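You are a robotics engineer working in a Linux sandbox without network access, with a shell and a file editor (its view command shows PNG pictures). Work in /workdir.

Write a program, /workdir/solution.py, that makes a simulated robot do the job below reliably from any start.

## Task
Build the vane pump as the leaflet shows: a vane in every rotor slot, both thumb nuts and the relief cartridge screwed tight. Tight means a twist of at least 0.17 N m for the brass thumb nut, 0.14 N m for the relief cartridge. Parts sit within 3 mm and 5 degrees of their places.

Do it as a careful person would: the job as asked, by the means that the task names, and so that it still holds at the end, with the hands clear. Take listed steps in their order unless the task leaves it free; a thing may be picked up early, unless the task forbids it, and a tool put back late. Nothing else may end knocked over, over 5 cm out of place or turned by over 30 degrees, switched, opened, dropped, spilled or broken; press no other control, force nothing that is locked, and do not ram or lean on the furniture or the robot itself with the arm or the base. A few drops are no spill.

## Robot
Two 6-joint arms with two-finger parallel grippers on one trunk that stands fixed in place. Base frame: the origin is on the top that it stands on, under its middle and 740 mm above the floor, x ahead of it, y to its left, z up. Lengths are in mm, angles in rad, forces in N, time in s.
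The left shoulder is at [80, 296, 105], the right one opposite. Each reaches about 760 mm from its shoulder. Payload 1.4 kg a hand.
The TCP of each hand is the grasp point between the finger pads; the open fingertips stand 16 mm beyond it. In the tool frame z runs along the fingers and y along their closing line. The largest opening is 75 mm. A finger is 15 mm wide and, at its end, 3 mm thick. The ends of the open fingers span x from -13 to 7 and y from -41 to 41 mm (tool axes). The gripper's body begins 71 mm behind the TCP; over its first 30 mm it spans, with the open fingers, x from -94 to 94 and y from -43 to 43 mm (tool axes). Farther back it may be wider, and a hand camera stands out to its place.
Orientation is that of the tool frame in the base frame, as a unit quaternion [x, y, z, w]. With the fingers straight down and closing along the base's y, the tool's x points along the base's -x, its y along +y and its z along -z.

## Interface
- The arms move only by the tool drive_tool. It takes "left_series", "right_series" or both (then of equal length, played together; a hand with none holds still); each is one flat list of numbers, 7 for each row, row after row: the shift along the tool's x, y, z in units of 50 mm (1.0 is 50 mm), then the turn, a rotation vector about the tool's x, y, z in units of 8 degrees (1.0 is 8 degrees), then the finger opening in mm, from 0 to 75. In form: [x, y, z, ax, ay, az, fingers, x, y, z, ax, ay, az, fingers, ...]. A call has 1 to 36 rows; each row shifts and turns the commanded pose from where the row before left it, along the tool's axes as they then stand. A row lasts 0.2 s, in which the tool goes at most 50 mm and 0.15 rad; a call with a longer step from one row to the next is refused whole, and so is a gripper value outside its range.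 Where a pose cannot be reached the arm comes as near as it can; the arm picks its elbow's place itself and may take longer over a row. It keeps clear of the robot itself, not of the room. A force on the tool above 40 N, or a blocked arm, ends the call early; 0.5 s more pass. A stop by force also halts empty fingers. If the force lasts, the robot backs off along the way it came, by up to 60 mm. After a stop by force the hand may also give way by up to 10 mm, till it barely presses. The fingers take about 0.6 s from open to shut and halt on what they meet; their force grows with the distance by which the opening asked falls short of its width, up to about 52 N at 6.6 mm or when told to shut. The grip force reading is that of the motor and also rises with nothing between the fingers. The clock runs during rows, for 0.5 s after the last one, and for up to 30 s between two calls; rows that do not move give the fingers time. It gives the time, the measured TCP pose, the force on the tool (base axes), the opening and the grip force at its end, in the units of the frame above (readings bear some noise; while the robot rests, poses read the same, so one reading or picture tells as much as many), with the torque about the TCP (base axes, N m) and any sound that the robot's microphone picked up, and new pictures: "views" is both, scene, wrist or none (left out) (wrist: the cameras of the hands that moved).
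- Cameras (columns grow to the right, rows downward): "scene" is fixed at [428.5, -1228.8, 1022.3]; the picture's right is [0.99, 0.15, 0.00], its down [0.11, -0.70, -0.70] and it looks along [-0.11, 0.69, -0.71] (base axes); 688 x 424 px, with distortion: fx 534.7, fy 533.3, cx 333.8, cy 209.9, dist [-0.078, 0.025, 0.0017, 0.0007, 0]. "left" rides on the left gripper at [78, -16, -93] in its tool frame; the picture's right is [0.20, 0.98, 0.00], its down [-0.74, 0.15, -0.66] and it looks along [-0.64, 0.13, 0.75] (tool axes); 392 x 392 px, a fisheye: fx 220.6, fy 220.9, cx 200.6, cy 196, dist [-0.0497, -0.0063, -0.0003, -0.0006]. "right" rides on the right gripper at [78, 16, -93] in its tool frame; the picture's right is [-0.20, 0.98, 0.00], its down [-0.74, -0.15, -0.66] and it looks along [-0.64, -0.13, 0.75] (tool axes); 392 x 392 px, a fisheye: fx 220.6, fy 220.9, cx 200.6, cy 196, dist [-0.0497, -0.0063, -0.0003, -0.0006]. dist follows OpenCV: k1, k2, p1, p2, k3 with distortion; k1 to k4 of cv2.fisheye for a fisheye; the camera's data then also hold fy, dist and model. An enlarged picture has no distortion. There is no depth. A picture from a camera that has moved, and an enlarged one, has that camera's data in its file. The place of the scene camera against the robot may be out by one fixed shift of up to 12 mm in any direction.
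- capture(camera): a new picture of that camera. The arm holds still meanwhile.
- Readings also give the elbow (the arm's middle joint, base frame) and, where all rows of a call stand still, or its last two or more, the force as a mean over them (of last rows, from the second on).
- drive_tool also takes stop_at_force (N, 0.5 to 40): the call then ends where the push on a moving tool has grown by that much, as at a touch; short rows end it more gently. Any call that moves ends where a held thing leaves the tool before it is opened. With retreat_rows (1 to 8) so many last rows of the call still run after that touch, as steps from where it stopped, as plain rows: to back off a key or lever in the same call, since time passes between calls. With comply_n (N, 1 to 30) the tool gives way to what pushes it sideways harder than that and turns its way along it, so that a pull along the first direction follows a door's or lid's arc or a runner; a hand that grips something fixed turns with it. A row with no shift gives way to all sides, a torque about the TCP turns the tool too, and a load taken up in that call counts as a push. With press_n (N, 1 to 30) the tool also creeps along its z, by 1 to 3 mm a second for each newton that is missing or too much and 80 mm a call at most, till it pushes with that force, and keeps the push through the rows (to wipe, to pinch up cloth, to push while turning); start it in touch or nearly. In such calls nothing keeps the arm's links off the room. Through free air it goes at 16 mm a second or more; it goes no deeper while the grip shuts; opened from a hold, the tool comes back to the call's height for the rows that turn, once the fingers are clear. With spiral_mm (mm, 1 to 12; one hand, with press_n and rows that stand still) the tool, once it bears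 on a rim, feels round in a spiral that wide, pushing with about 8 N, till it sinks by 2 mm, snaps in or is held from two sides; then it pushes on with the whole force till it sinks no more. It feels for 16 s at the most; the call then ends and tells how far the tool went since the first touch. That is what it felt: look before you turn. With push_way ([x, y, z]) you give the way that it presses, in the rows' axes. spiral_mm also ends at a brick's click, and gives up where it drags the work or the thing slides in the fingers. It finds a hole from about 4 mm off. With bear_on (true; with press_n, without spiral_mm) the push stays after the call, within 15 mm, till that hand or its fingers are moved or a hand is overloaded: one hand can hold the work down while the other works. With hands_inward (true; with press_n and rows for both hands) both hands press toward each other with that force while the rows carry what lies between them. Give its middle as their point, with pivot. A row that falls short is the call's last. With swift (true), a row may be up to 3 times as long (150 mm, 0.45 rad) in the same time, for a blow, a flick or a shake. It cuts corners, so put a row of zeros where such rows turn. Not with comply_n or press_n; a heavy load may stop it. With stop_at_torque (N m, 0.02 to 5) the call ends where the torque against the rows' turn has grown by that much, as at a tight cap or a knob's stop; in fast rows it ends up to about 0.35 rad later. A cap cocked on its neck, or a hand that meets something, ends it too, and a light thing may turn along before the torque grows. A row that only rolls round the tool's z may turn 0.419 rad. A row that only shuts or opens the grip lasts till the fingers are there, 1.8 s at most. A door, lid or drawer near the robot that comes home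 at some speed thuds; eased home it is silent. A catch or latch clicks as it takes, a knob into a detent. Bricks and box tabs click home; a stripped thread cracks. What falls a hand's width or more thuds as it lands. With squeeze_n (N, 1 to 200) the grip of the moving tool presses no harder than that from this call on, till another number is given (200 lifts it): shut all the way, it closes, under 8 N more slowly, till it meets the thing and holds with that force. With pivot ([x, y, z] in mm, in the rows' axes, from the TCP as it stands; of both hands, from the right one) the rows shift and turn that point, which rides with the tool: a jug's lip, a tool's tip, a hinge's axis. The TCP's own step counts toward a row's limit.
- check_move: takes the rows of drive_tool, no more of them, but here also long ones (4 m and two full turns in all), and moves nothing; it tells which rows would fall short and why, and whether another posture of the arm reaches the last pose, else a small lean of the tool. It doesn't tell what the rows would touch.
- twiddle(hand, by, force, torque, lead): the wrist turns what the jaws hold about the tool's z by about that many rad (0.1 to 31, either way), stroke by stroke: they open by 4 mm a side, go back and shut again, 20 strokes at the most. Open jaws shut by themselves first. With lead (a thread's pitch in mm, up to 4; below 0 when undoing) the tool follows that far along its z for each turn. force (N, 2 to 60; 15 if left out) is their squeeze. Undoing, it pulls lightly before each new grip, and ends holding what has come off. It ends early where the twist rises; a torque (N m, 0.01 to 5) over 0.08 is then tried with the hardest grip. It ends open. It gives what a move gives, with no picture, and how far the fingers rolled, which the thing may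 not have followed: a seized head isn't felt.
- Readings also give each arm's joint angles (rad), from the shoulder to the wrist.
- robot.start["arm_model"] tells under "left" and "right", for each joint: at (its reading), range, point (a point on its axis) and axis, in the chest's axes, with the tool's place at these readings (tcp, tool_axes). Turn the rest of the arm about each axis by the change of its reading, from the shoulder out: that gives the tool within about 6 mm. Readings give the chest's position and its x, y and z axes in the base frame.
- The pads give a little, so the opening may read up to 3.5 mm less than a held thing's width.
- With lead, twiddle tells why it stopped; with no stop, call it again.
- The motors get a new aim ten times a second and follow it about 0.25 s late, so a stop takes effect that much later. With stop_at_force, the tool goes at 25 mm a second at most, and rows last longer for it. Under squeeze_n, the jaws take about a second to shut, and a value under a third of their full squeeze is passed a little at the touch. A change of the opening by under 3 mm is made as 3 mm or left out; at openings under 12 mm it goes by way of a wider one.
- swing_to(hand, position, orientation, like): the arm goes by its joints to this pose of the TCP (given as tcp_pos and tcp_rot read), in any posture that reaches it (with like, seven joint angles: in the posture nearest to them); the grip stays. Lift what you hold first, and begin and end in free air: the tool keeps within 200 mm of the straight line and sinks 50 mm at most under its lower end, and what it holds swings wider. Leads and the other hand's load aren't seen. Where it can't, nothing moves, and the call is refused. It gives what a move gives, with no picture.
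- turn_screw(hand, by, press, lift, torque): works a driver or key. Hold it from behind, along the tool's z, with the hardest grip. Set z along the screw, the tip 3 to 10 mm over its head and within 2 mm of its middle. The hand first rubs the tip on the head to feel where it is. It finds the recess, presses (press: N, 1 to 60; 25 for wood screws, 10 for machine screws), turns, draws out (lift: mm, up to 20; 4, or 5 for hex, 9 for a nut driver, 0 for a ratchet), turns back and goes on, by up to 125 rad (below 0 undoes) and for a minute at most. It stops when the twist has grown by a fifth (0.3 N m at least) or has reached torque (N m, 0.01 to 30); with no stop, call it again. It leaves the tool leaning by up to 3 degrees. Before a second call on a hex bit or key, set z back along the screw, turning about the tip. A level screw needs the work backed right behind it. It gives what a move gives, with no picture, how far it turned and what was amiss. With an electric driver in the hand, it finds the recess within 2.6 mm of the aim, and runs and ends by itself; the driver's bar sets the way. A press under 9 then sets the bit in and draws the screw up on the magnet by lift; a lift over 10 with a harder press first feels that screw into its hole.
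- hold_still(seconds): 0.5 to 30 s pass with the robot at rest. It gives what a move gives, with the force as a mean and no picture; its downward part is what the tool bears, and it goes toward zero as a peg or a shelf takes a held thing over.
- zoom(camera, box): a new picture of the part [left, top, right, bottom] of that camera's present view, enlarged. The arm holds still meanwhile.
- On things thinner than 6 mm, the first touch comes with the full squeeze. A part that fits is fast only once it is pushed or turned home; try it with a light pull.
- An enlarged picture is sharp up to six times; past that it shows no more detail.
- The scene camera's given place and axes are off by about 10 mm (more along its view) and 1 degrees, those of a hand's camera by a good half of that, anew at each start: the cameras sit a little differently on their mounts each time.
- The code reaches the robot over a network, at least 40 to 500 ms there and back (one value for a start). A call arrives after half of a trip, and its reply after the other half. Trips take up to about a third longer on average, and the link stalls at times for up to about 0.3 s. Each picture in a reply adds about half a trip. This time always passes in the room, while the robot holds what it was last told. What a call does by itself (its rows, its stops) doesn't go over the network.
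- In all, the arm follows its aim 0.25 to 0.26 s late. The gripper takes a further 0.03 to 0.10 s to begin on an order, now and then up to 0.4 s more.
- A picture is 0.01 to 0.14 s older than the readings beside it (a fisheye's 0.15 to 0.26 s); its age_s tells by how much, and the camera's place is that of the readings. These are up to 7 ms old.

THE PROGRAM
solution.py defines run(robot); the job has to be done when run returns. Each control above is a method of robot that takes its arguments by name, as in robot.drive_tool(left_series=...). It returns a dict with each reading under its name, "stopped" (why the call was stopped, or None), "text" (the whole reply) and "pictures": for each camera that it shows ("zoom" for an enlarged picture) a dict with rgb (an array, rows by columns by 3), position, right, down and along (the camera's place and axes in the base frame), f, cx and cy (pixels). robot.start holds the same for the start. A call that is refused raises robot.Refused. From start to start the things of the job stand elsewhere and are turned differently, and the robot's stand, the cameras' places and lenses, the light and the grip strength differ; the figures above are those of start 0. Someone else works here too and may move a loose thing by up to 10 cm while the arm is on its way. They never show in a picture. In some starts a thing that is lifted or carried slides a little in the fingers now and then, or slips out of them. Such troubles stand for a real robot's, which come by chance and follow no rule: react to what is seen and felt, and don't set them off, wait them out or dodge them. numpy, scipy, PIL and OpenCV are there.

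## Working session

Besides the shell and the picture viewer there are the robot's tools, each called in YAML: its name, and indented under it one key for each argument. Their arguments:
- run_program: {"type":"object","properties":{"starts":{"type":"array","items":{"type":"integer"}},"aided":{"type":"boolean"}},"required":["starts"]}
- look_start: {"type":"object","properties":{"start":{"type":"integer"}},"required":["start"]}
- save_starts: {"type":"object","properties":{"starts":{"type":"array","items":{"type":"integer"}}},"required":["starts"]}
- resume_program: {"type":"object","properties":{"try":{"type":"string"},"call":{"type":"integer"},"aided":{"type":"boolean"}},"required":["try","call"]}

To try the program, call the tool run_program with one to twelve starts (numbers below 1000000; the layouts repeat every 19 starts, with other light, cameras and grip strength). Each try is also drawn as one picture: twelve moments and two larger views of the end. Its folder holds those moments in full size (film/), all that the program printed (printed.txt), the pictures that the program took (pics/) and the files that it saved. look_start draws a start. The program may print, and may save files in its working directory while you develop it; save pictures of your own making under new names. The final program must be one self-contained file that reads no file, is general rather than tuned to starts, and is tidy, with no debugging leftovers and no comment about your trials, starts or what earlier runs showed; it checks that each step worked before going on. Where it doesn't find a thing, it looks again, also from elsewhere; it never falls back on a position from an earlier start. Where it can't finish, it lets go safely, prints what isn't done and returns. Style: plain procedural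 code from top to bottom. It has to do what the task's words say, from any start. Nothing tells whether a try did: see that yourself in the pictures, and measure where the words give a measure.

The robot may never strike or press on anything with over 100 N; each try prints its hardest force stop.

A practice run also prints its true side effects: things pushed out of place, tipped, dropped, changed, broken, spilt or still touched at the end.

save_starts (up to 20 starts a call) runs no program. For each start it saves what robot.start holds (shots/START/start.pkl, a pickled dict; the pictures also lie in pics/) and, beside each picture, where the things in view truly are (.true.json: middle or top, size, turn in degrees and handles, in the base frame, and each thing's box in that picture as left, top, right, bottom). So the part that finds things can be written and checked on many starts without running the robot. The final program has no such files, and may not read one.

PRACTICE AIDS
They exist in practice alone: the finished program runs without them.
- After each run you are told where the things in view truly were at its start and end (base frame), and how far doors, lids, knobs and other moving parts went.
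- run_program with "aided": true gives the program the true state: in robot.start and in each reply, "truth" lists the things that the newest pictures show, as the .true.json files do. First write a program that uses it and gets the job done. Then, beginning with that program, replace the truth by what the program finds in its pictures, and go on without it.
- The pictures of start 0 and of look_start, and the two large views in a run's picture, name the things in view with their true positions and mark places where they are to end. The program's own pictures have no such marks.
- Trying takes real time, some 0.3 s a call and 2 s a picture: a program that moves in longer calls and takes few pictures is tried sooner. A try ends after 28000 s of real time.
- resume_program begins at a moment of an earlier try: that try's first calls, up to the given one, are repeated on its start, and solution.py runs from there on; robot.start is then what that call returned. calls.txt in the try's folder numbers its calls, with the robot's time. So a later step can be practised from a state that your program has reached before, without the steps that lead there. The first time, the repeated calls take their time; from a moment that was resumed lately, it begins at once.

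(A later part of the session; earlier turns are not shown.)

View /workdir/v/m0.png

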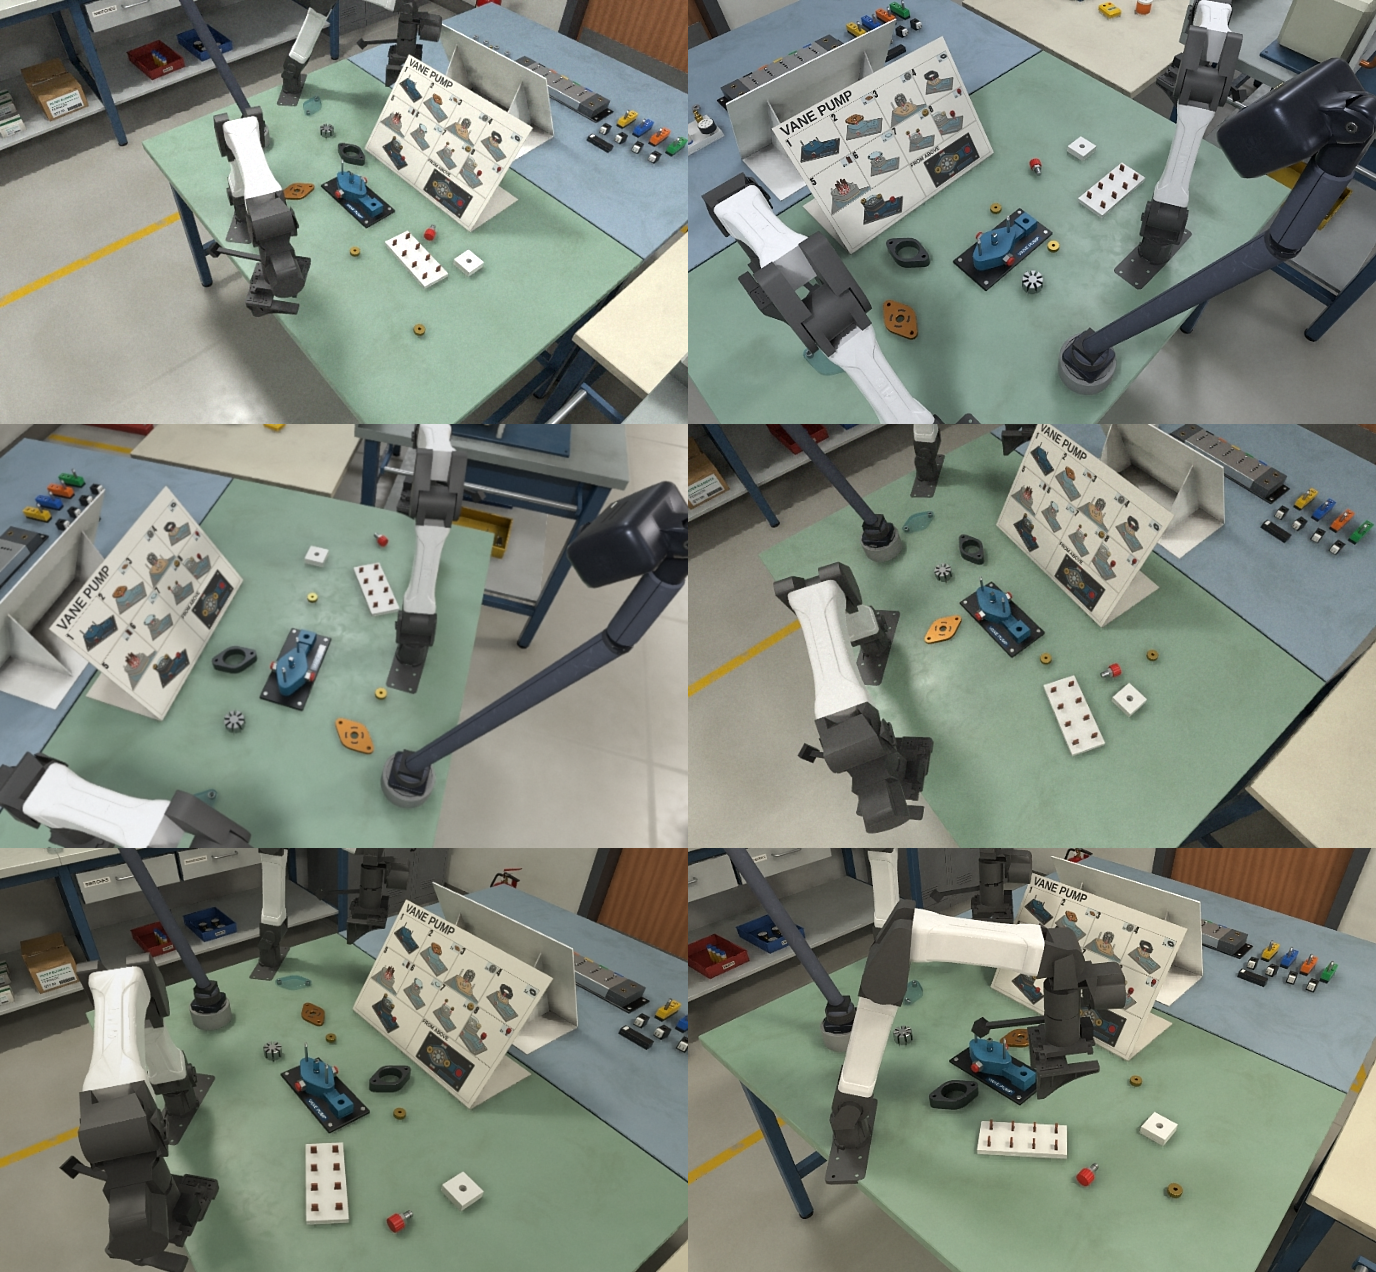

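View /workdir/v/m1.png

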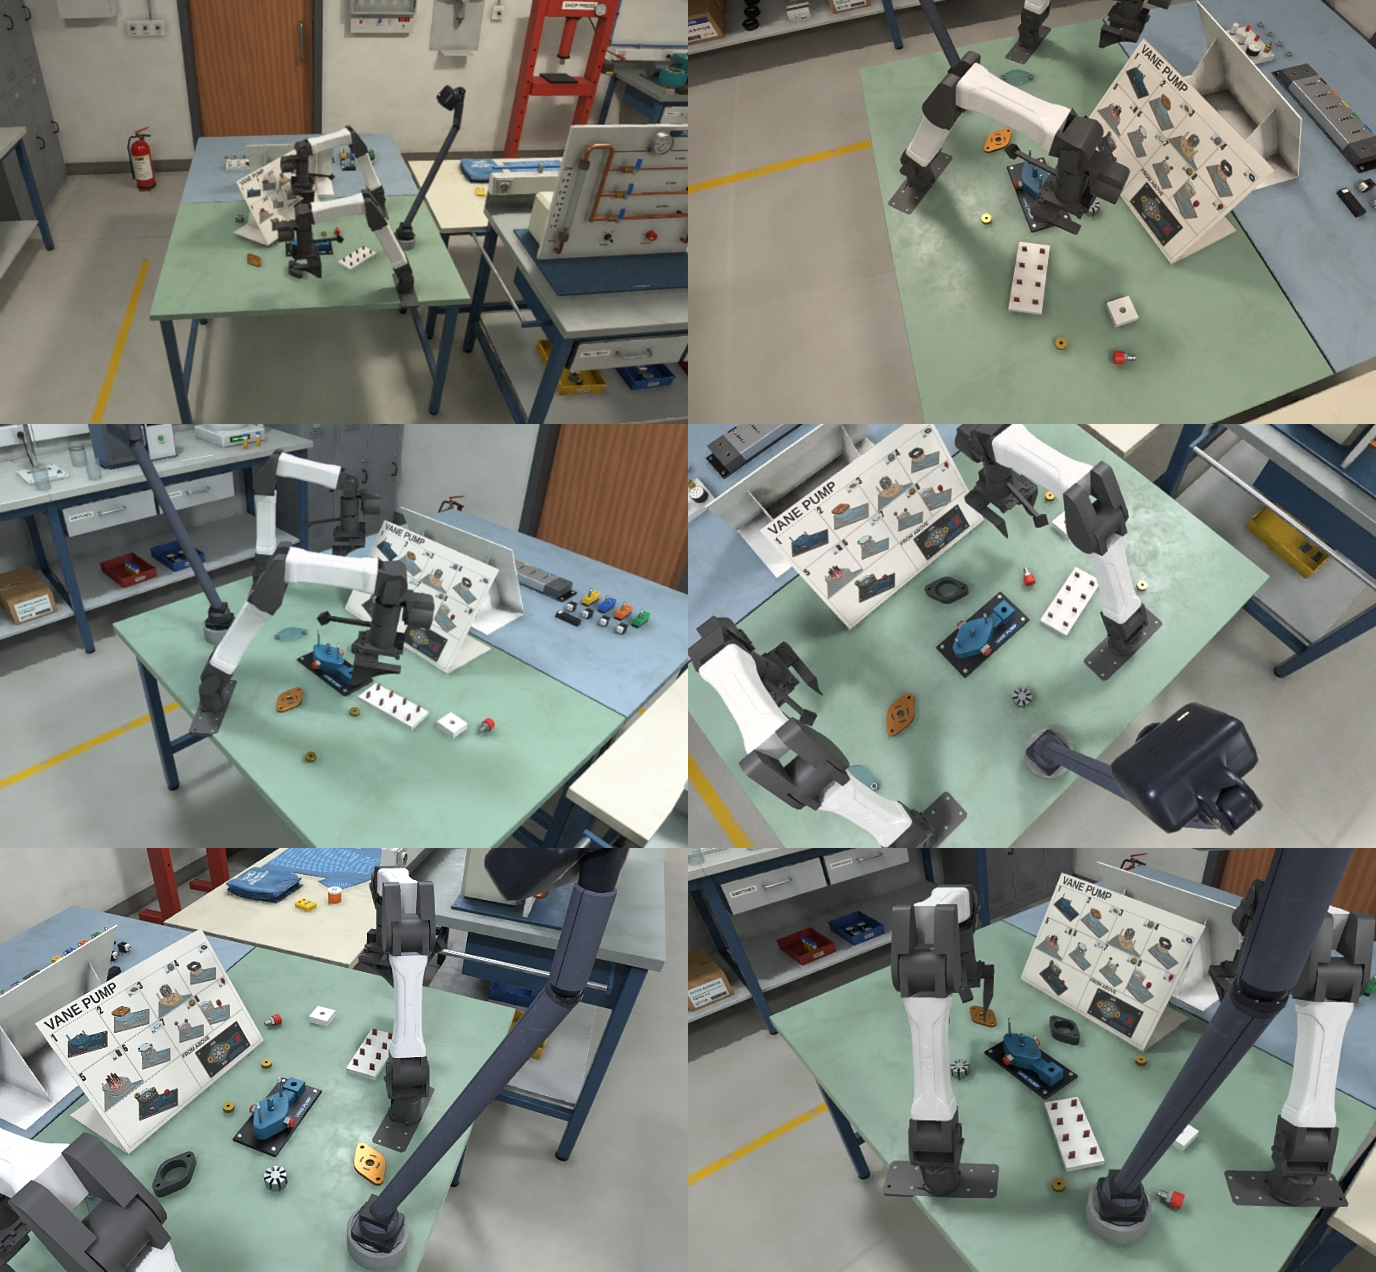

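View /workdir/v/m2.png

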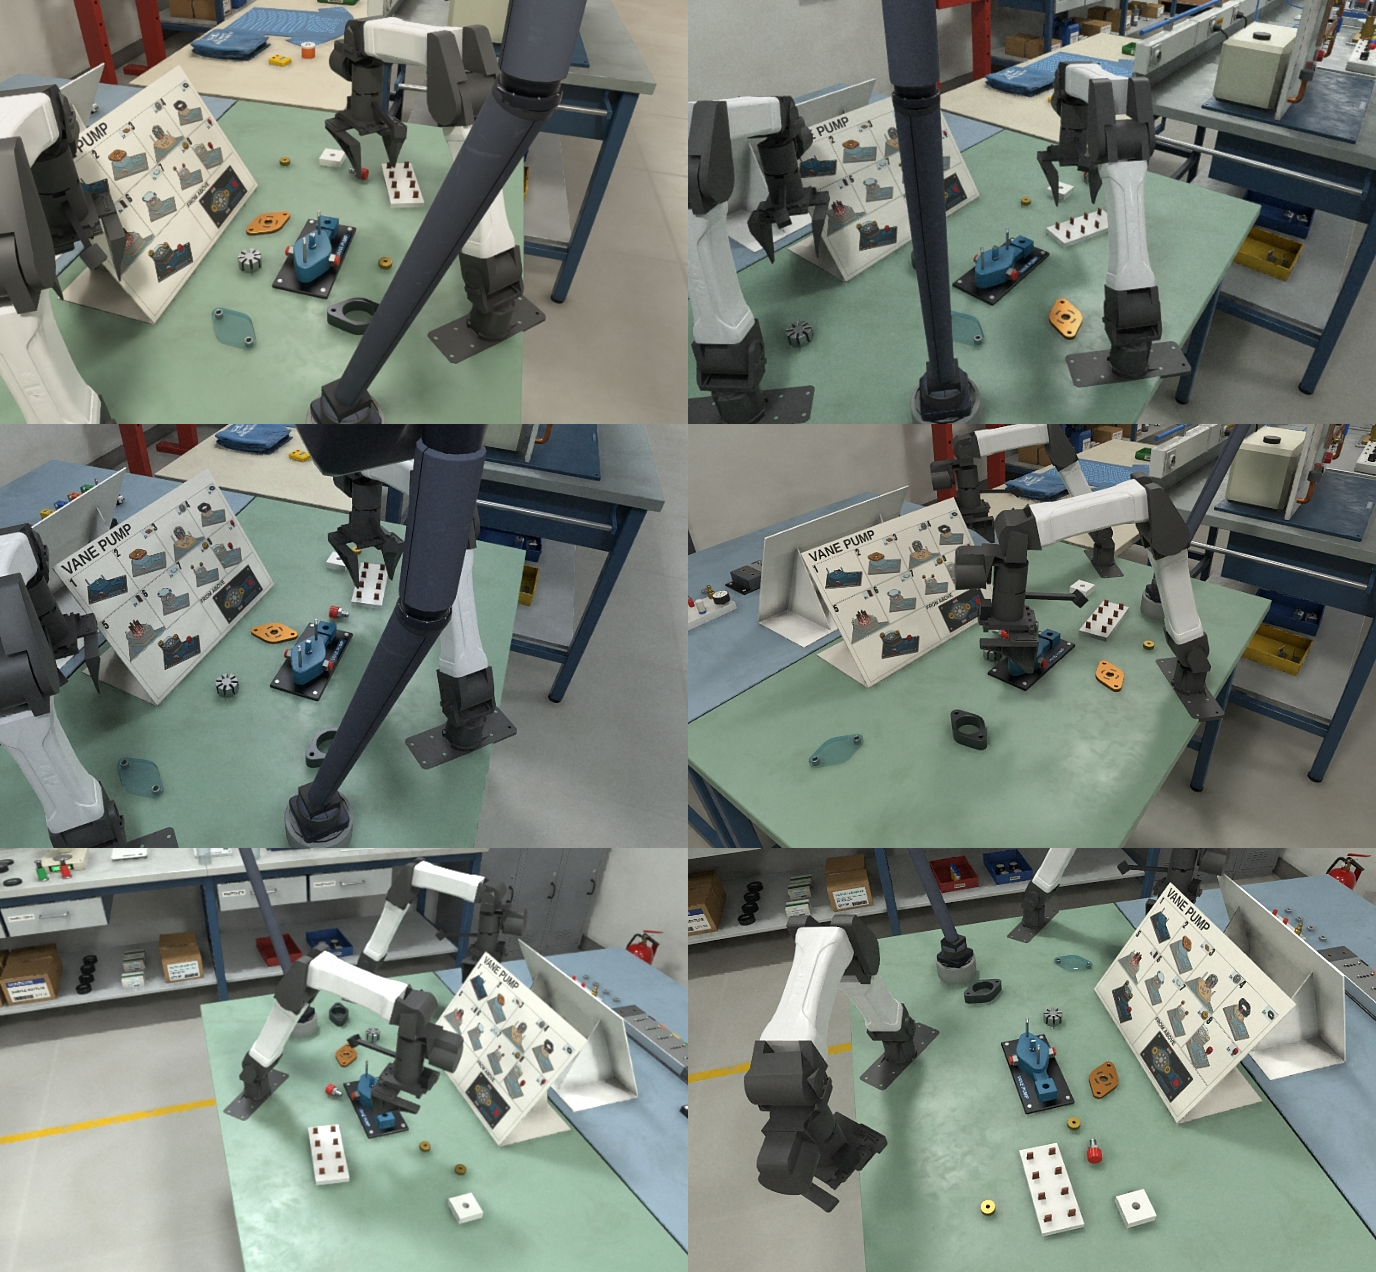

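```bash
cd /workdir; cat > solution.py <<'E'
from PIL import Image
def run(robot):
    boxes=[(70,30,310,260),(80,40,200,160),(160,50,280,170),(90,130,210,250),(180,110,300,230),(260,200,380,300),(190,230,250,280),(185,290,245,345),(320,260,370,300),(330,130,410,180),(385,160,460,220),(290,195,325,220),(105,340,165,385)]
    for i,b in enumerate(boxes):
        r=robot.zoom(camera='scene',box=list(b))
        p=r['pictures']['zoom']
        print(i,p['rgb'].shape,{k:v for k,v in p.items() if k!='rgb'})
    print(r['text'])
E
```

```text
(no output)
```

run_program:
  starts: [1]
  aided: true

```text
start 1: the program ran to its end; ended at 2 s after 13 calls; force stops 0; side effects: none; picture: runs/002_start1/film.png
truly, at the start (base frame, mm): bronze port plate middle [317.0, 173.0, 4.0], turned -5.0 degrees; cam ring middle [424.0, 68.0, 12.0], turned -161.0 degrees; slotted rotor middle [189.0, -61.0, 12.0], turned 152.0 degrees; pump vane middle [211.0, -313.0, 16.0], turned -1.0 degrees; pump vane middle [211.0, -353.0, 16.0], turned -1.0 degrees; pump vane middle [210.0, -393.0, 16.0], turned -1.0 degrees; pump vane middle [210.0, -433.0, 16.0], turned -1.0 degrees; pump vane middle [251.0, -313.0, 16.0], turned -1.0 degrees; pump vane middle [251.0, -353.0, 16.0], turned -1.0 degrees; pump vane middle [250.0, -393.0, 16.0], turned -1.0 degrees; pump vane middle [250.0, -433.0, 16.0], turned -1.0 degrees; clear pump cover middle [345.0, 316.0, 6.0], turned -149.0 degrees; brass thumb nut middle [219.0, -157.0, 7.0], turned 33.0 degrees; brass thumb nut middle [380.0, -145.0, 7.0], turned 39.0 degrees; relief cartridge middle [397.0, -297.0, 13.0], turned 148.0 degrees; vane holder middle [230.0, -373.0, 6.0], turned -91.0 degrees
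truly, at the end (base frame, mm): bronze port plate middle [317.0, 173.0, 4.0], turned -5.0 degrees; cam ring middle [424.0, 68.0, 12.0], turned -161.0 degrees; slotted rotor middle [189.0, -61.0, 12.0], turned 152.0 degrees; pump vane middle [211.0, -313.0, 16.0], turned -1.0 degrees; pump vane middle [211.0, -353.0, 16.0], turned -1.0 degrees; pump vane middle [210.0, -393.0, 16.0], turned -1.0 degrees; pump vane middle [210.0, -433.0, 16.0], turned -1.0 degrees; pump vane middle [251.0, -313.0, 16.0], turned -1.0 degrees; pump vane middle [251.0, -353.0, 16.0], turned -1.0 degrees; pump vane middle [250.0, -393.0, 16.0], turned -1.0 degrees; pump vane middle [250.0, -433.0, 16.0], turned -1.0 degrees; clear pump cover middle [345.0, 316.0, 6.0], turned -149.0 degrees; brass thumb nut middle [219.0, -157.0, 7.0], turned 33.0 degrees; brass thumb nut middle [380.0, -145.0, 7.0], turned 39.0 degrees; relief cartridge middle [397.0, -297.0, 13.0], turned 148.0 degrees; vane holder middle [230.0, -373.0, 6.0], turned -91.0 degrees
ght': array([-0.7015, -0.7127,  0.    ]), 'down': array([-0.5543,  0.5456, -0.6285]), 'along': array([ 0.4479, -0.4409, -0.7778]), 'f': 1834.6, 'cx': 983.6, 'cy': 280.7, 'age_s': 0.04}
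4 (420, 688, 3) {'position': array([-188.4,  368.2,  932.7]), 'right': array([-0.7015, -0.7127,  0.    ]), 'down': array([-0.5543,  0.5456, -0.6285]), 'along': array([ 0.4479, -0.4409, -0.7778]), 'f': 1850.1, 'cx': 671.2, 'cy': 350.5, 'age_s': 0.083}
5 (420, 688, 3) {'position': array([-188.4,  368.2,  932.7]), 'right': array([-0.7015, -0.7127,  0.    ]), 'down': array([-0.5543,  0.5456, -0.6285]), 'along': array([ 0.4479, -0.4409, -0.7778]), 'f': 2237.4, 'cx': 402.0, 'cy': 41.4, 'age_s': 0.081}
6 (420, 688, 3) {'position': array([-188.4,  368.2,  932.7]), 'right': array([-0.7015, -0.7127,  0.    ]), 'down': array([-0.5543,  0.5456, -0.6285]), 'along': array([ 0.4479, -0.4409, -0.7778]), 'f': 4448.4, 'cx': 1295.8, 'cy': -168.0, 'age_s': 0.058}
7 (420, 688, 3) {'position': array([-188.4,  368.2,  932.7]), 'right': array([-0.7015, -0.7127,  0.    ]), 'down': array([-0.5543,  0.5456, -0.6285]), 'along': array([ 0.4479, -0.4409, -0.7778]), 'f': 4001.5, 'cx': 1240.1, 'cy': -602.9, 'age_s': 0.055}
8 (420, 688, 3) {'position': array([-188.4,  368.2,  932.7]), 'right': array([-0.7015, -0.7127,  0.    ]), 'down': array([-0.5543,  0.5456, -0.6285]), 'along': array([ 0.4479, -0.4409, -0.7778]), 'f': 5593.6, 'cx': 226.7, 'cy': -526.1, 'age_s': 0.042}
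9 (420, 688, 3) {'position': array([-188.4,  368.2,  932.7]), 'right': array([-0.7015, -0.7127,  0.    ]), 'down': array([-0.5543,  0.5456, -0.6285]), 'along': array([ 0.4479, -0.4409, -0.7778]), 'f': 4455.9, 'cx': 41.4, 'cy': 670.5, 'age_s': 0.086}
10 (420, 688, 3) {'position': array([-188.4,  368.2,  932.7]), 'right': array([-0.7015, -0.7127,  0.    ]), 'down': array([-0.5543,  0.5456, -0.6285]), 'along': array([ 0.4479, -0.4409, -0.7778]), 'f': 3718.5, 'cx': -275.1, 'cy': 350.2, 'age_s': 0.073}
11 (420, 688, 3) {'position': array([-188.4,  368.2,  932.7]), 'right': array([-0.7015, -0.7127,  0.    ]), 'down': array([-0.5543,  0.5456, -0.6285]), 'along': array([ 0.4479, -0.4409, -0.7778]), 'f': 7966.6, 'cx': 736.3, 'cy': 246.4, 'age_s': 0.061}
12 (420, 688, 3) {'position': array([-188.4,  368.2,  932.7]), 'right': array([-0.7015, -0.7127,  0.    ]), 'down': array([-0.5543,  0.5456, -0.6285]), 'along': array([ 0.4479, -0.4409, -0.7778]), 'f': 4771.3, 'cx': 2149.3, 'cy': -1176.7, 'age_s': 0.048}
8.92 times; it has an f, cx and cy of its own
```

```bash
cd /workdir; ls -R runs/002_start1 | head -70; cat runs/002_start1/calls.txt; cat runs/002_start1/printed.txt | tail -5; python3 -c "
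from PIL import Image
import glob
f=sorted(glob.glob('runs/002_start1/pics/*zoom*.png'))
print(f)
W=Image.new('RGB',(688*2,420*2))
for i,s in enumerate(f[1:5]): W.paste(Image.open(s),((i%2)*688,(i//2)*420))
W.save('v/a.png')
W=Image.new('RGB',(688*2,420*4))
for i,s in enumerate(f[5:13]): W.paste(Image.open(s),((i%2)*688,(i//2)*420))
W.save('v/b.png')
"
```

```text
runs/002_start1:
calls.txt
film
film.png
pics
printed.txt
solution.py

runs/002_start1/film:
00_0s.png
01_0s.png
02_0s.png
03_0s.png
04_0s.png
05_0s.png
06_2s.png
07_2s.png
08_2s.png
09_2s.png
10_2s.png
11_2s.png

runs/002_start1/pics:
000_left.json
000_left.png
000_right.json
000_right.png
000_scene.json
000_scene.png
001_zoom.json
001_zoom.png
002_zoom.json
002_zoom.png
003_zoom.json
003_zoom.png
004_zoom.json
004_zoom.png
005_zoom.json
005_zoom.png
006_zoom.json
006_zoom.png
007_zoom.json
007_zoom.png
008_zoom.json
008_zoom.png
009_zoom.json
009_zoom.png
010_zoom.json
010_zoom.png
011_zoom.json
011_zoom.png
012_zoom.json
012_zoom.png
013_zoom.json
013_zoom.png
1 0.1 s zoom
2 0.2 s zoom
3 0.3 s zoom
4 0.4 s zoom
5 0.5 s zoom
6 0.7 s zoom
7 0.8 s zoom
8 0.9 s zoom
9 1.0 s zoom
10 1.1 s zoom
11 1.3 s zoom
12 1.4 s zoom
13 1.5 s zoom
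9 (420, 688, 3) {'position': array([-188.4,  368.2,  932.7]), 'right': array([-0.7015, -0.7127,  0.    ]), 'down': array([-0.5543,  0.5456, -0.6285]), 'along': array([ 0.4479, -0.4409, -0.7778]), 'f': 4455.9, 'cx': 41.4, 'cy': 670.5, 'age_s': 0.086}
10 (420, 688, 3) {'position': array([-188.4,  368.2,  932.7]), 'right': array([-0.7015, -0.7127,  0.    ]), 'down': array([-0.5543,  0.5456, -0.6285]), 'along': array([ 0.4479, -0.4409, -0.7778]), 'f': 3718.5, 'cx': -275.1, 'cy': 350.2, 'age_s': 0.073}
11 (420, 688, 3) {'position': array([-188.4,  368.2,  932.7]), 'right': array([-0.7015, -0.7127,  0.    ]), 'down': array([-0.5543,  0.5456, -0.6285]), 'along': array([ 0.4479, -0.4409, -0.7778]), 'f': 7966.6, 'cx': 736.3, 'cy': 246.4, 'age_s': 0.061}
12 (420, 688, 3) {'position': array([-188.4,  368.2,  932.7]), 'right': array([-0.7015, -0.7127,  0.    ]), 'down': array([-0.5543,  0.5456, -0.6285]), 'along': array([ 0.4479, -0.4409, -0.7778]), 'f': 4771.3, 'cx': 2149.3, 'cy': -1176.7, 'age_s': 0.048}
8.92 times; it has an f, cx and cy of its own
['runs/002_start1/pics/001_zoom.png', 'runs/002_start1/pics/002_zoom.png', 'runs/002_start1/pics/003_zoom.png', 'runs/002_start1/pics/004_zoom.png', 'runs/002_start1/pics/005_zoom.png', 'runs/002_start1/pics/006_zoom.png', 'runs/002_start1/pics/007_zoom.png', 'runs/002_start1/pics/008_zoom.png', 'runs/002_start1/pics/009_zoom.png', 'runs/002_start1/pics/010_zoom.png', 'runs/002_start1/pics/011_zoom.png', 'runs/002_start1/pics/012_zoom.png', 'runs/002_start1/pics/013_zoom.png']
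```

View /workdir/v/a.png

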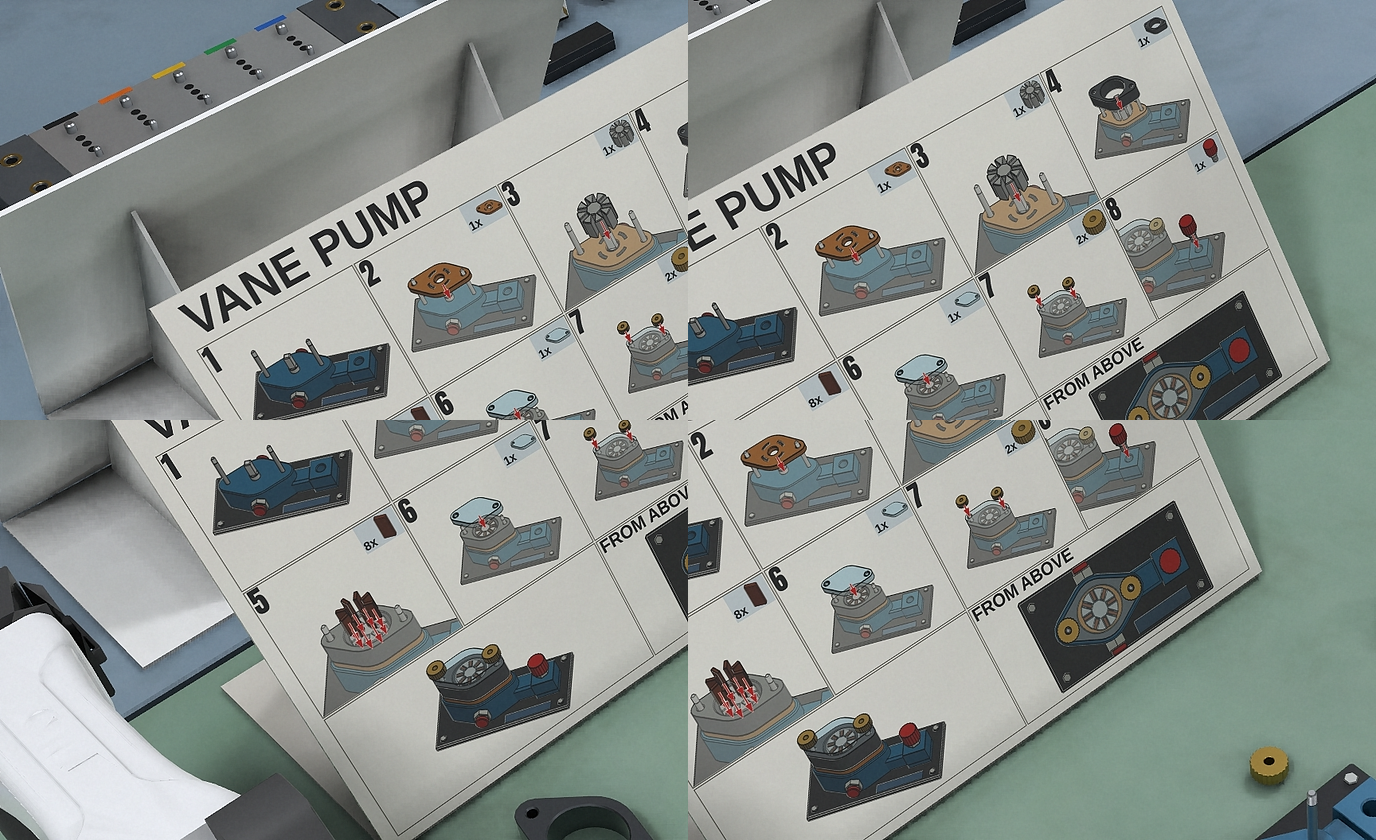

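View /workdir/v/b.png

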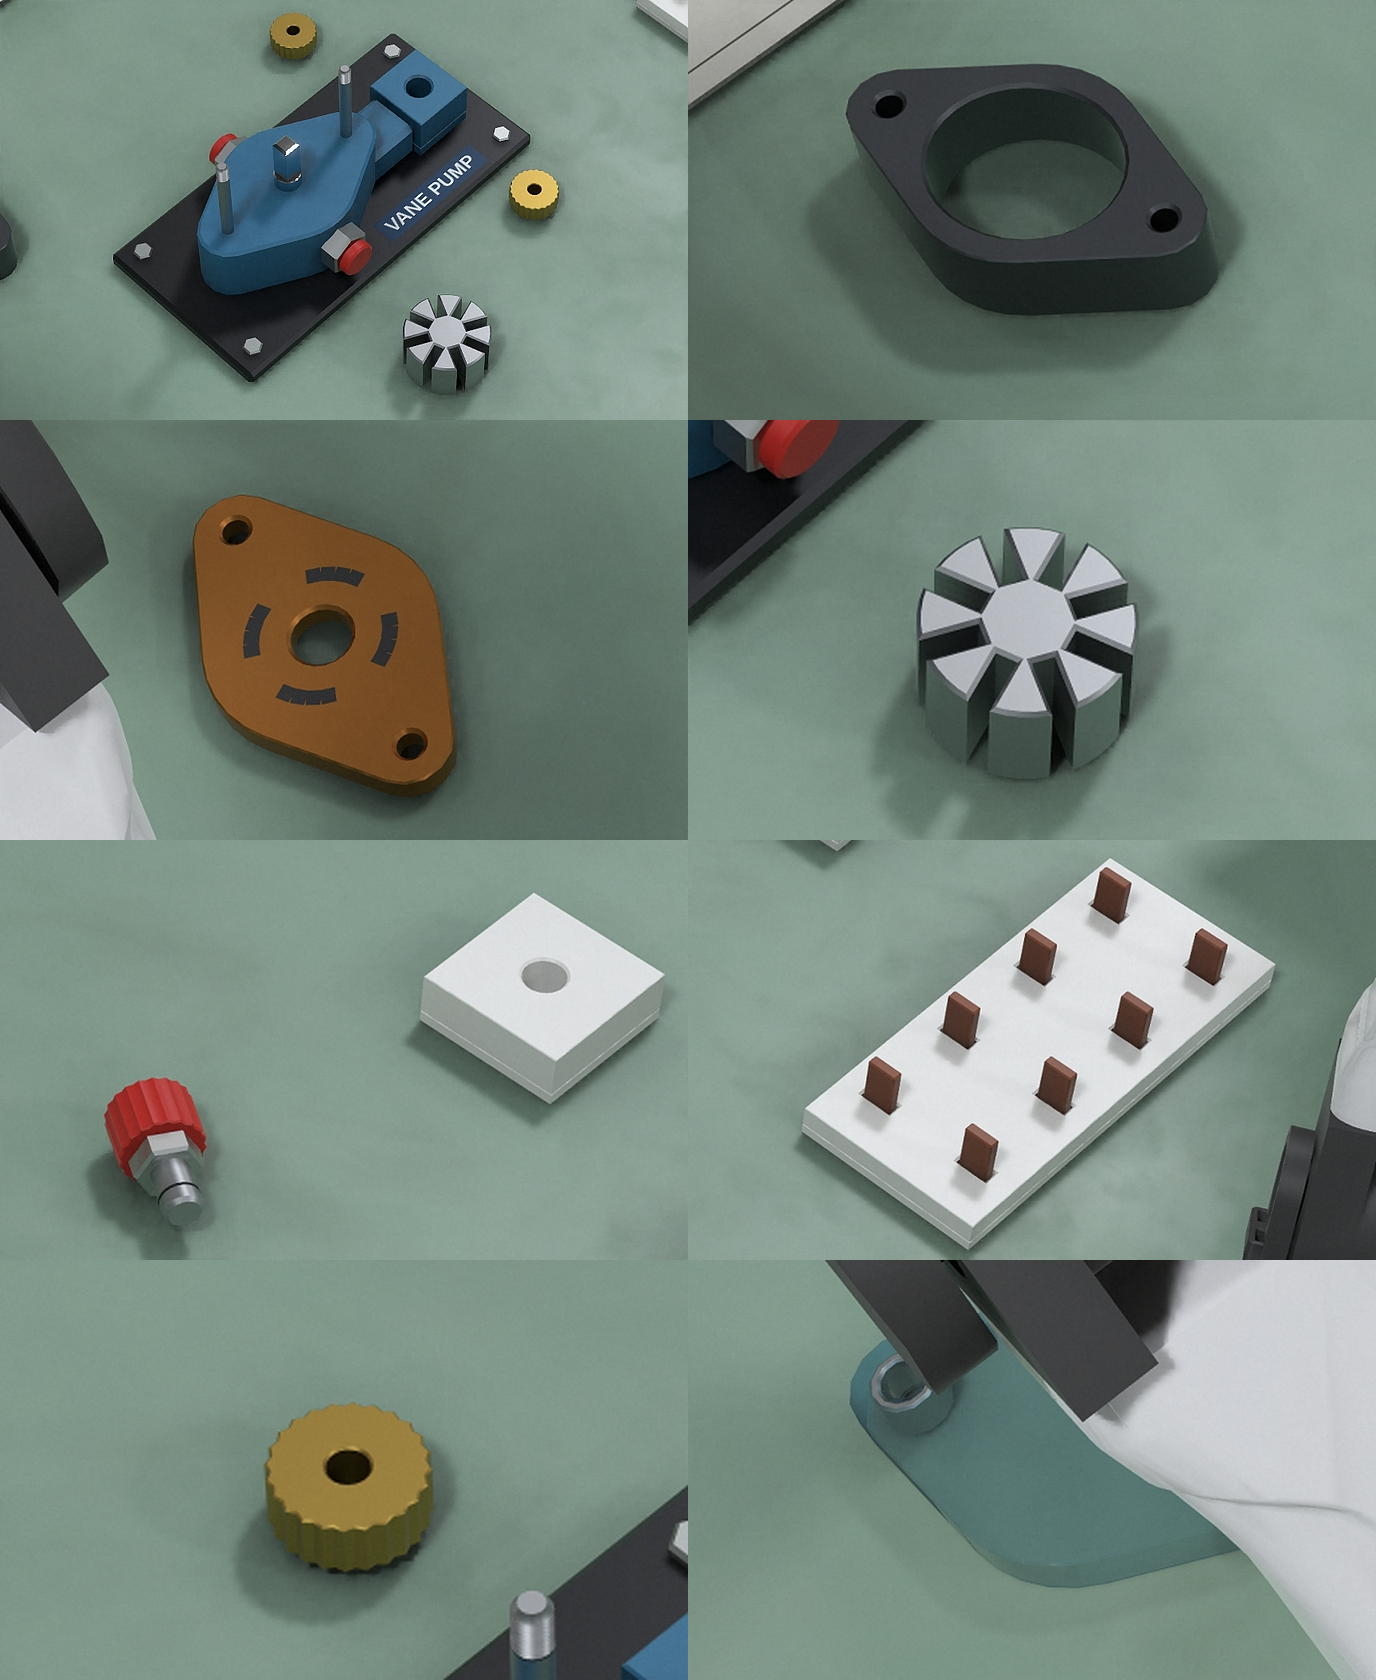

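```bash
cd /workdir; cat > solution.py <<'E'
from PIL import Image
def run(robot):
    boxes=[(108,125,158,170),(148,100,195,145),(190,78,240,122),(228,58,275,102),(120,170,180,215),(175,142,220,182),(210,122,255,160),(245,100,290,142),(225,140,295,195),(165,180,225,230),(295,220,330,250),(310,205,350,235)]
    for i,b in enumerate(boxes):
        r=robot.zoom(camera='scene',box=list(b))
    print(r['text'])
E
```

```text
(no output)
```

run_program:
  starts: [1]

```text
start 1: the program ran to its end; ended at 1 s after 12 calls; force stops 0; side effects: none; picture: runs/003_start1/film.png
truly, at the start (base frame, mm): bronze port plate middle [317.0, 173.0, 4.0], turned -5.0 degrees; cam ring middle [424.0, 68.0, 12.0], turned -161.0 degrees; slotted rotor middle [189.0, -61.0, 12.0], turned 152.0 degrees; pump vane middle [211.0, -313.0, 16.0], turned -1.0 degrees; pump vane middle [211.0, -353.0, 16.0], turned -1.0 degrees; pump vane middle [210.0, -393.0, 16.0], turned -1.0 degrees; pump vane middle [210.0, -433.0, 16.0], turned -1.0 degrees; pump vane middle [251.0, -313.0, 16.0], turned -1.0 degrees; pump vane middle [251.0, -353.0, 16.0], turned -1.0 degrees; pump vane middle [250.0, -393.0, 16.0], turned -1.0 degrees; pump vane middle [250.0, -433.0, 16.0], turned -1.0 degrees; clear pump cover middle [345.0, 316.0, 6.0], turned -149.0 degrees; brass thumb nut middle [219.0, -157.0, 7.0], turned 33.0 degrees; brass thumb nut middle [380.0, -145.0, 7.0], turned 39.0 degrees; relief cartridge middle [397.0, -297.0, 13.0], turned 148.0 degrees; vane holder middle [230.0, -373.0, 6.0], turned -91.0 degrees
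truly, at the end (base frame, mm): bronze port plate middle [317.0, 173.0, 4.0], turned -5.0 degrees; cam ring middle [424.0, 68.0, 12.0], turned -161.0 degrees; slotted rotor middle [189.0, -61.0, 12.0], turned 152.0 degrees; pump vane middle [211.0, -313.0, 16.0], turned -1.0 degrees; pump vane middle [211.0, -353.0, 16.0], turned -1.0 degrees; pump vane middle [210.0, -393.0, 16.0], turned -1.0 degrees; pump vane middle [210.0, -433.0, 16.0], turned -1.0 degrees; pump vane middle [251.0, -313.0, 16.0], turned -1.0 degrees; pump vane middle [251.0, -353.0, 16.0], turned -1.0 degrees; pump vane middle [250.0, -393.0, 16.0], turned -1.0 degrees; pump vane middle [250.0, -433.0, 16.0], turned -1.0 degrees; clear pump cover middle [345.0, 316.0, 6.0], turned -149.0 degrees; brass thumb nut middle [219.0, -157.0, 7.0], turned 33.0 degrees; brass thumb nut middle [380.0, -145.0, 7.0], turned 39.0 degrees; relief cartridge middle [397.0, -297.0, 13.0], turned 148.0 degrees; vane holder middle [230.0, -373.0, 6.0], turned -91.0 degrees
14.01 times; it has an f, cx and cy of its own
```

```bash
cd /workdir; cat > mont.py <<'E'
import sys,glob
from PIL import Image, ImageDraw
def mont(files,out,cols=3,w=None,label=True):
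    ims=[Image.open(f).convert('RGB') if isinstance(f,str) else Image.fromarray(f) for f in files]
    if w: ims=[i.resize((w,int(i.height*w/i.width)),Image.LANCZOS) for i in ims]
    W=max(i.width for i in ims);H=max(i.height for i in ims)
    rows=(len(ims)+cols-1)//cols
    M=Image.new('RGB',(W*cols,H*rows))
    d=ImageDraw.Draw(M)
    for k,i in enumerate(ims):
        M.paste(i,((k%cols)*W,(k//cols)*H))
        if label and isinstance(files[k],str): d.text(((k%cols)*W+3,(k//cols)*H+3),files[k].split('/')[-1],fill=(255,255,0))
    M.save(out)
if __name__=='__main__':
    mont(sys.argv[4:],sys.argv[1],int(sys.argv[2]),int(sys.argv[3]) or None)
E
ls runs; python3 mont.py v/a.png 3 560 runs/003*/pics/*zoom.png
```

```text
002_start1
003_start1
```

View /workdir/v/a.png

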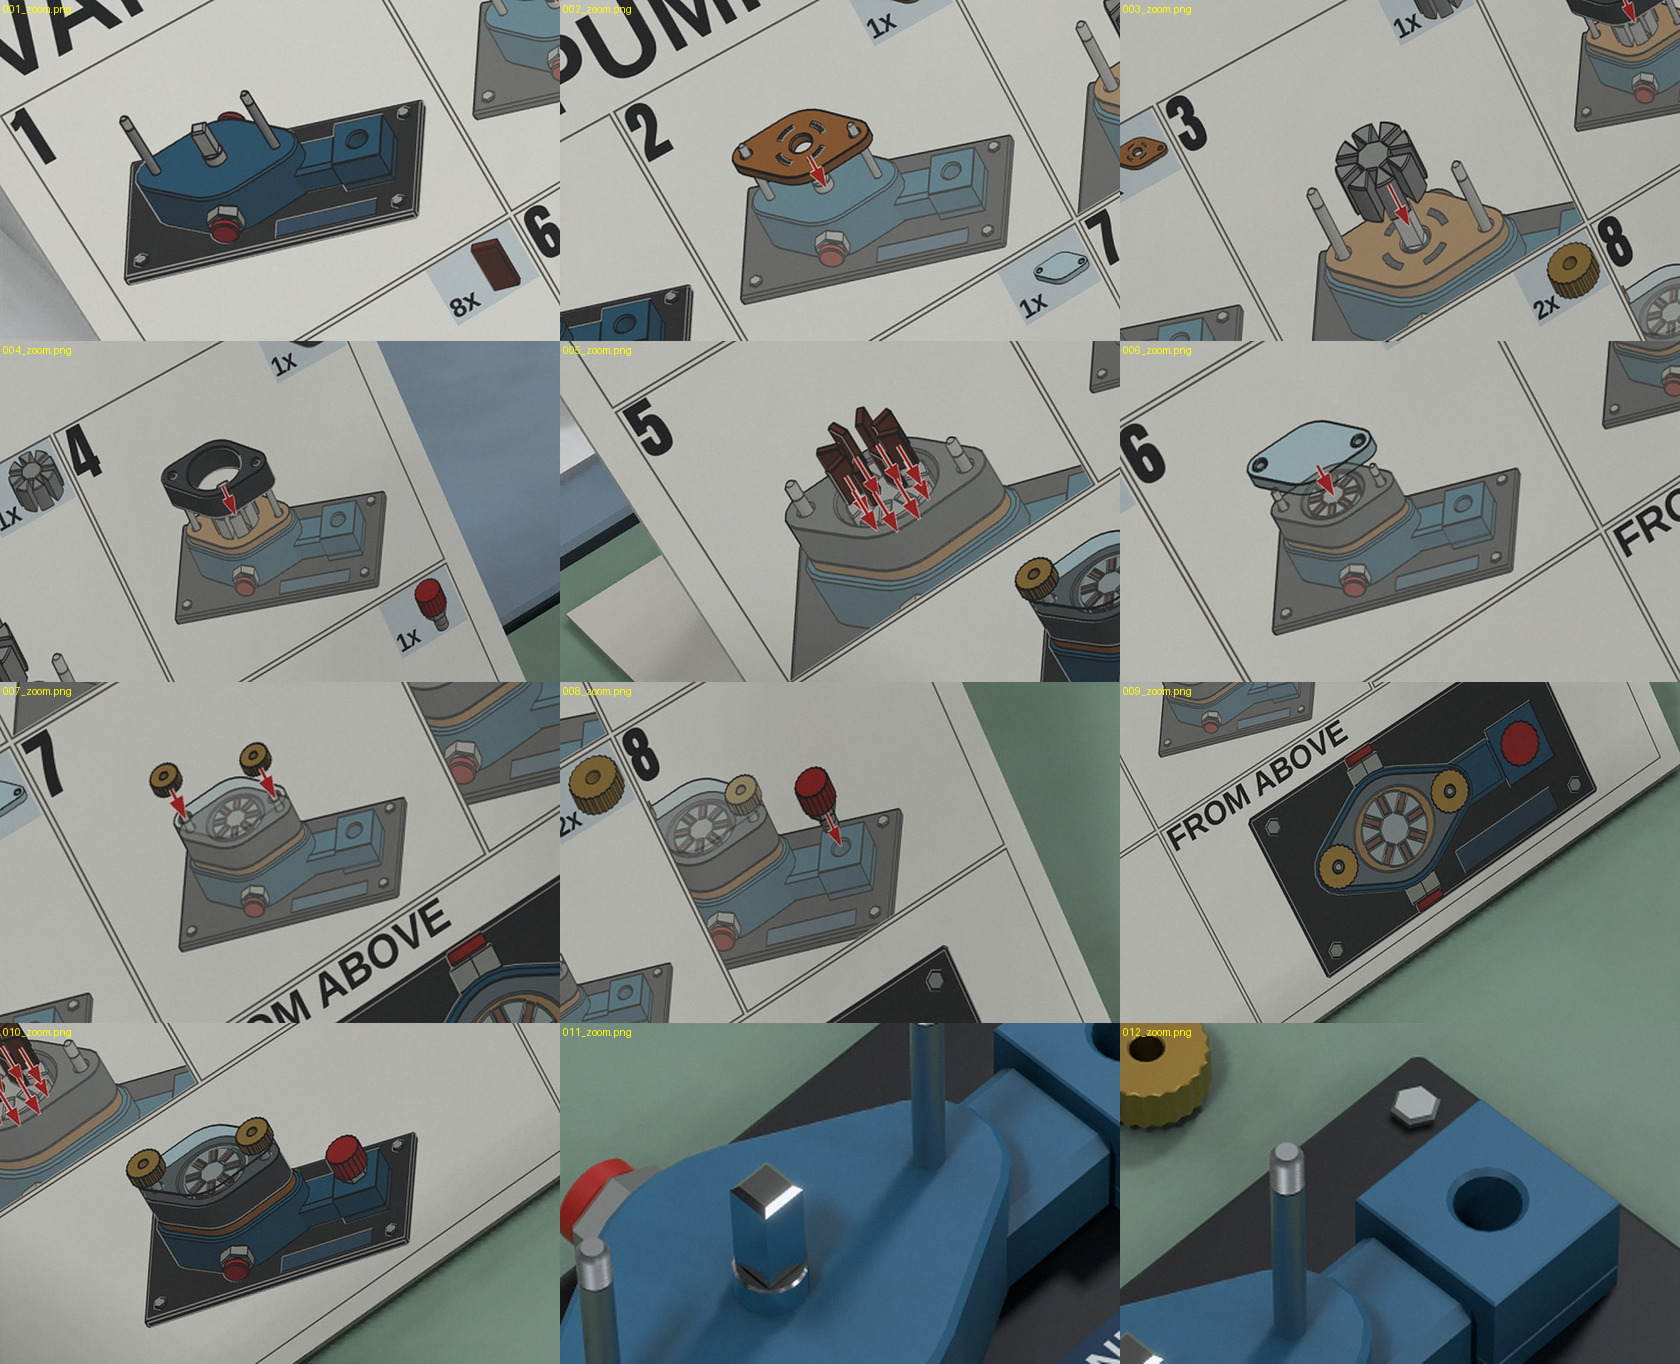

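```bash
cd /workdir; cat > solution.py <<'E'
import numpy as np, time, pickle
from scipy.spatial.transform import Rotation as Rot
np.set_printoptions(precision=2,suppress=True,linewidth=200)
def pose(r,h): return Rot.from_quat(r[h+'_tcp_rot']).as_matrix(), np.array(r[h+'_tcp_pos'],float)
def run(robot):
    h='right'
    r=robot.start
    R,p=pose(r,h)
    def show(tag,r):
        R_,p_=pose(r,h)
        print(tag,'t',r['clock'],'p',p_,'cmd',p,'dp',p_-p,'dR',np.degrees(Rot.from_matrix(R_@R.T).as_rotvec()),'q',np.array(r[h+'_joint angles']).tolist(),'F',r[h+'_contact_force'],r['stopped'],'real',round(time.time()-t0,1))
    t0=time.time()
    r=robot.drive_tool(right_series=[0,0,0,0,0,0,75]); show('zero',r); print(r['text']); print(r.keys())
    r=robot.drive_tool(right_series=[0,0,0,0,0,0,75]); show('zero',r)
    def go(R1,p1,g=75,n=None,**kw):
        nonlocal R,p
        rv=Rot.from_matrix(R.T@R1).as_rotvec()
        n=n or int(max(np.linalg.norm(p1-p)/30,np.linalg.norm(rv)/0.12))+1
        rows=[];Rk=R
        for k in range(n):
            rows+=list(Rk.T@(p1-p)/n/50)+list(np.degrees(rv)/n/8)+[g]
            Rk=Rk@Rot.from_rotvec(rv/n).as_matrix()
        R,p=R1,np.array(p1,float)
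        return robot.drive_tool(right_series=[float(x) for x in rows],**kw)
    D=np.diag([-1.,1,-1])
    r=go(D,np.array([300,-350,200.])); show('a',r)
    r=go(D,np.array([300,-60,150.]),views='both'); show('b',r)
    r=robot.hold_still(seconds=1); show('hold',r)
    for ax in range(3):
        for d in [1,1,1,1,1,1,1,1,-1,-1,-1,-1,-1,-1,-1,-1,-1,-1,-1,-1,1,1,1,1]:
            q=p.copy(); q[ax]+=d
            r=go(D,q); show('ax%d %d'%(ax,d),r)
    r=robot.zoom(camera='right',box=[100,60,300,260]); print(r['text'], r['pictures']['zoom']['rgb'].shape,time.time()-t0)
    r=robot.zoom(camera='right',box=[0,0,391,391]); print(r['text'], r['pictures']['zoom']['rgb'].shape,time.time()-t0)
    r=robot.zoom(camera='right',box=[160,120,240,200]); print(r['text'], r['pictures']['zoom']['rgb'].shape,time.time()-t0)
    r=go(D,p,g=0,views='both'); show('shut',r); print(r['text'])
    r=robot.zoom(camera='right',box=[100,60,300,260])
    r=robot.zoom(camera='right',box=[160,120,240,200])
    r=robot.zoom(camera='scene',box=[260,130,420,300])
    print(robot.check_move(right_series=[0,0,1,0,0,0,0]))
E
```

```text
(no output)
```

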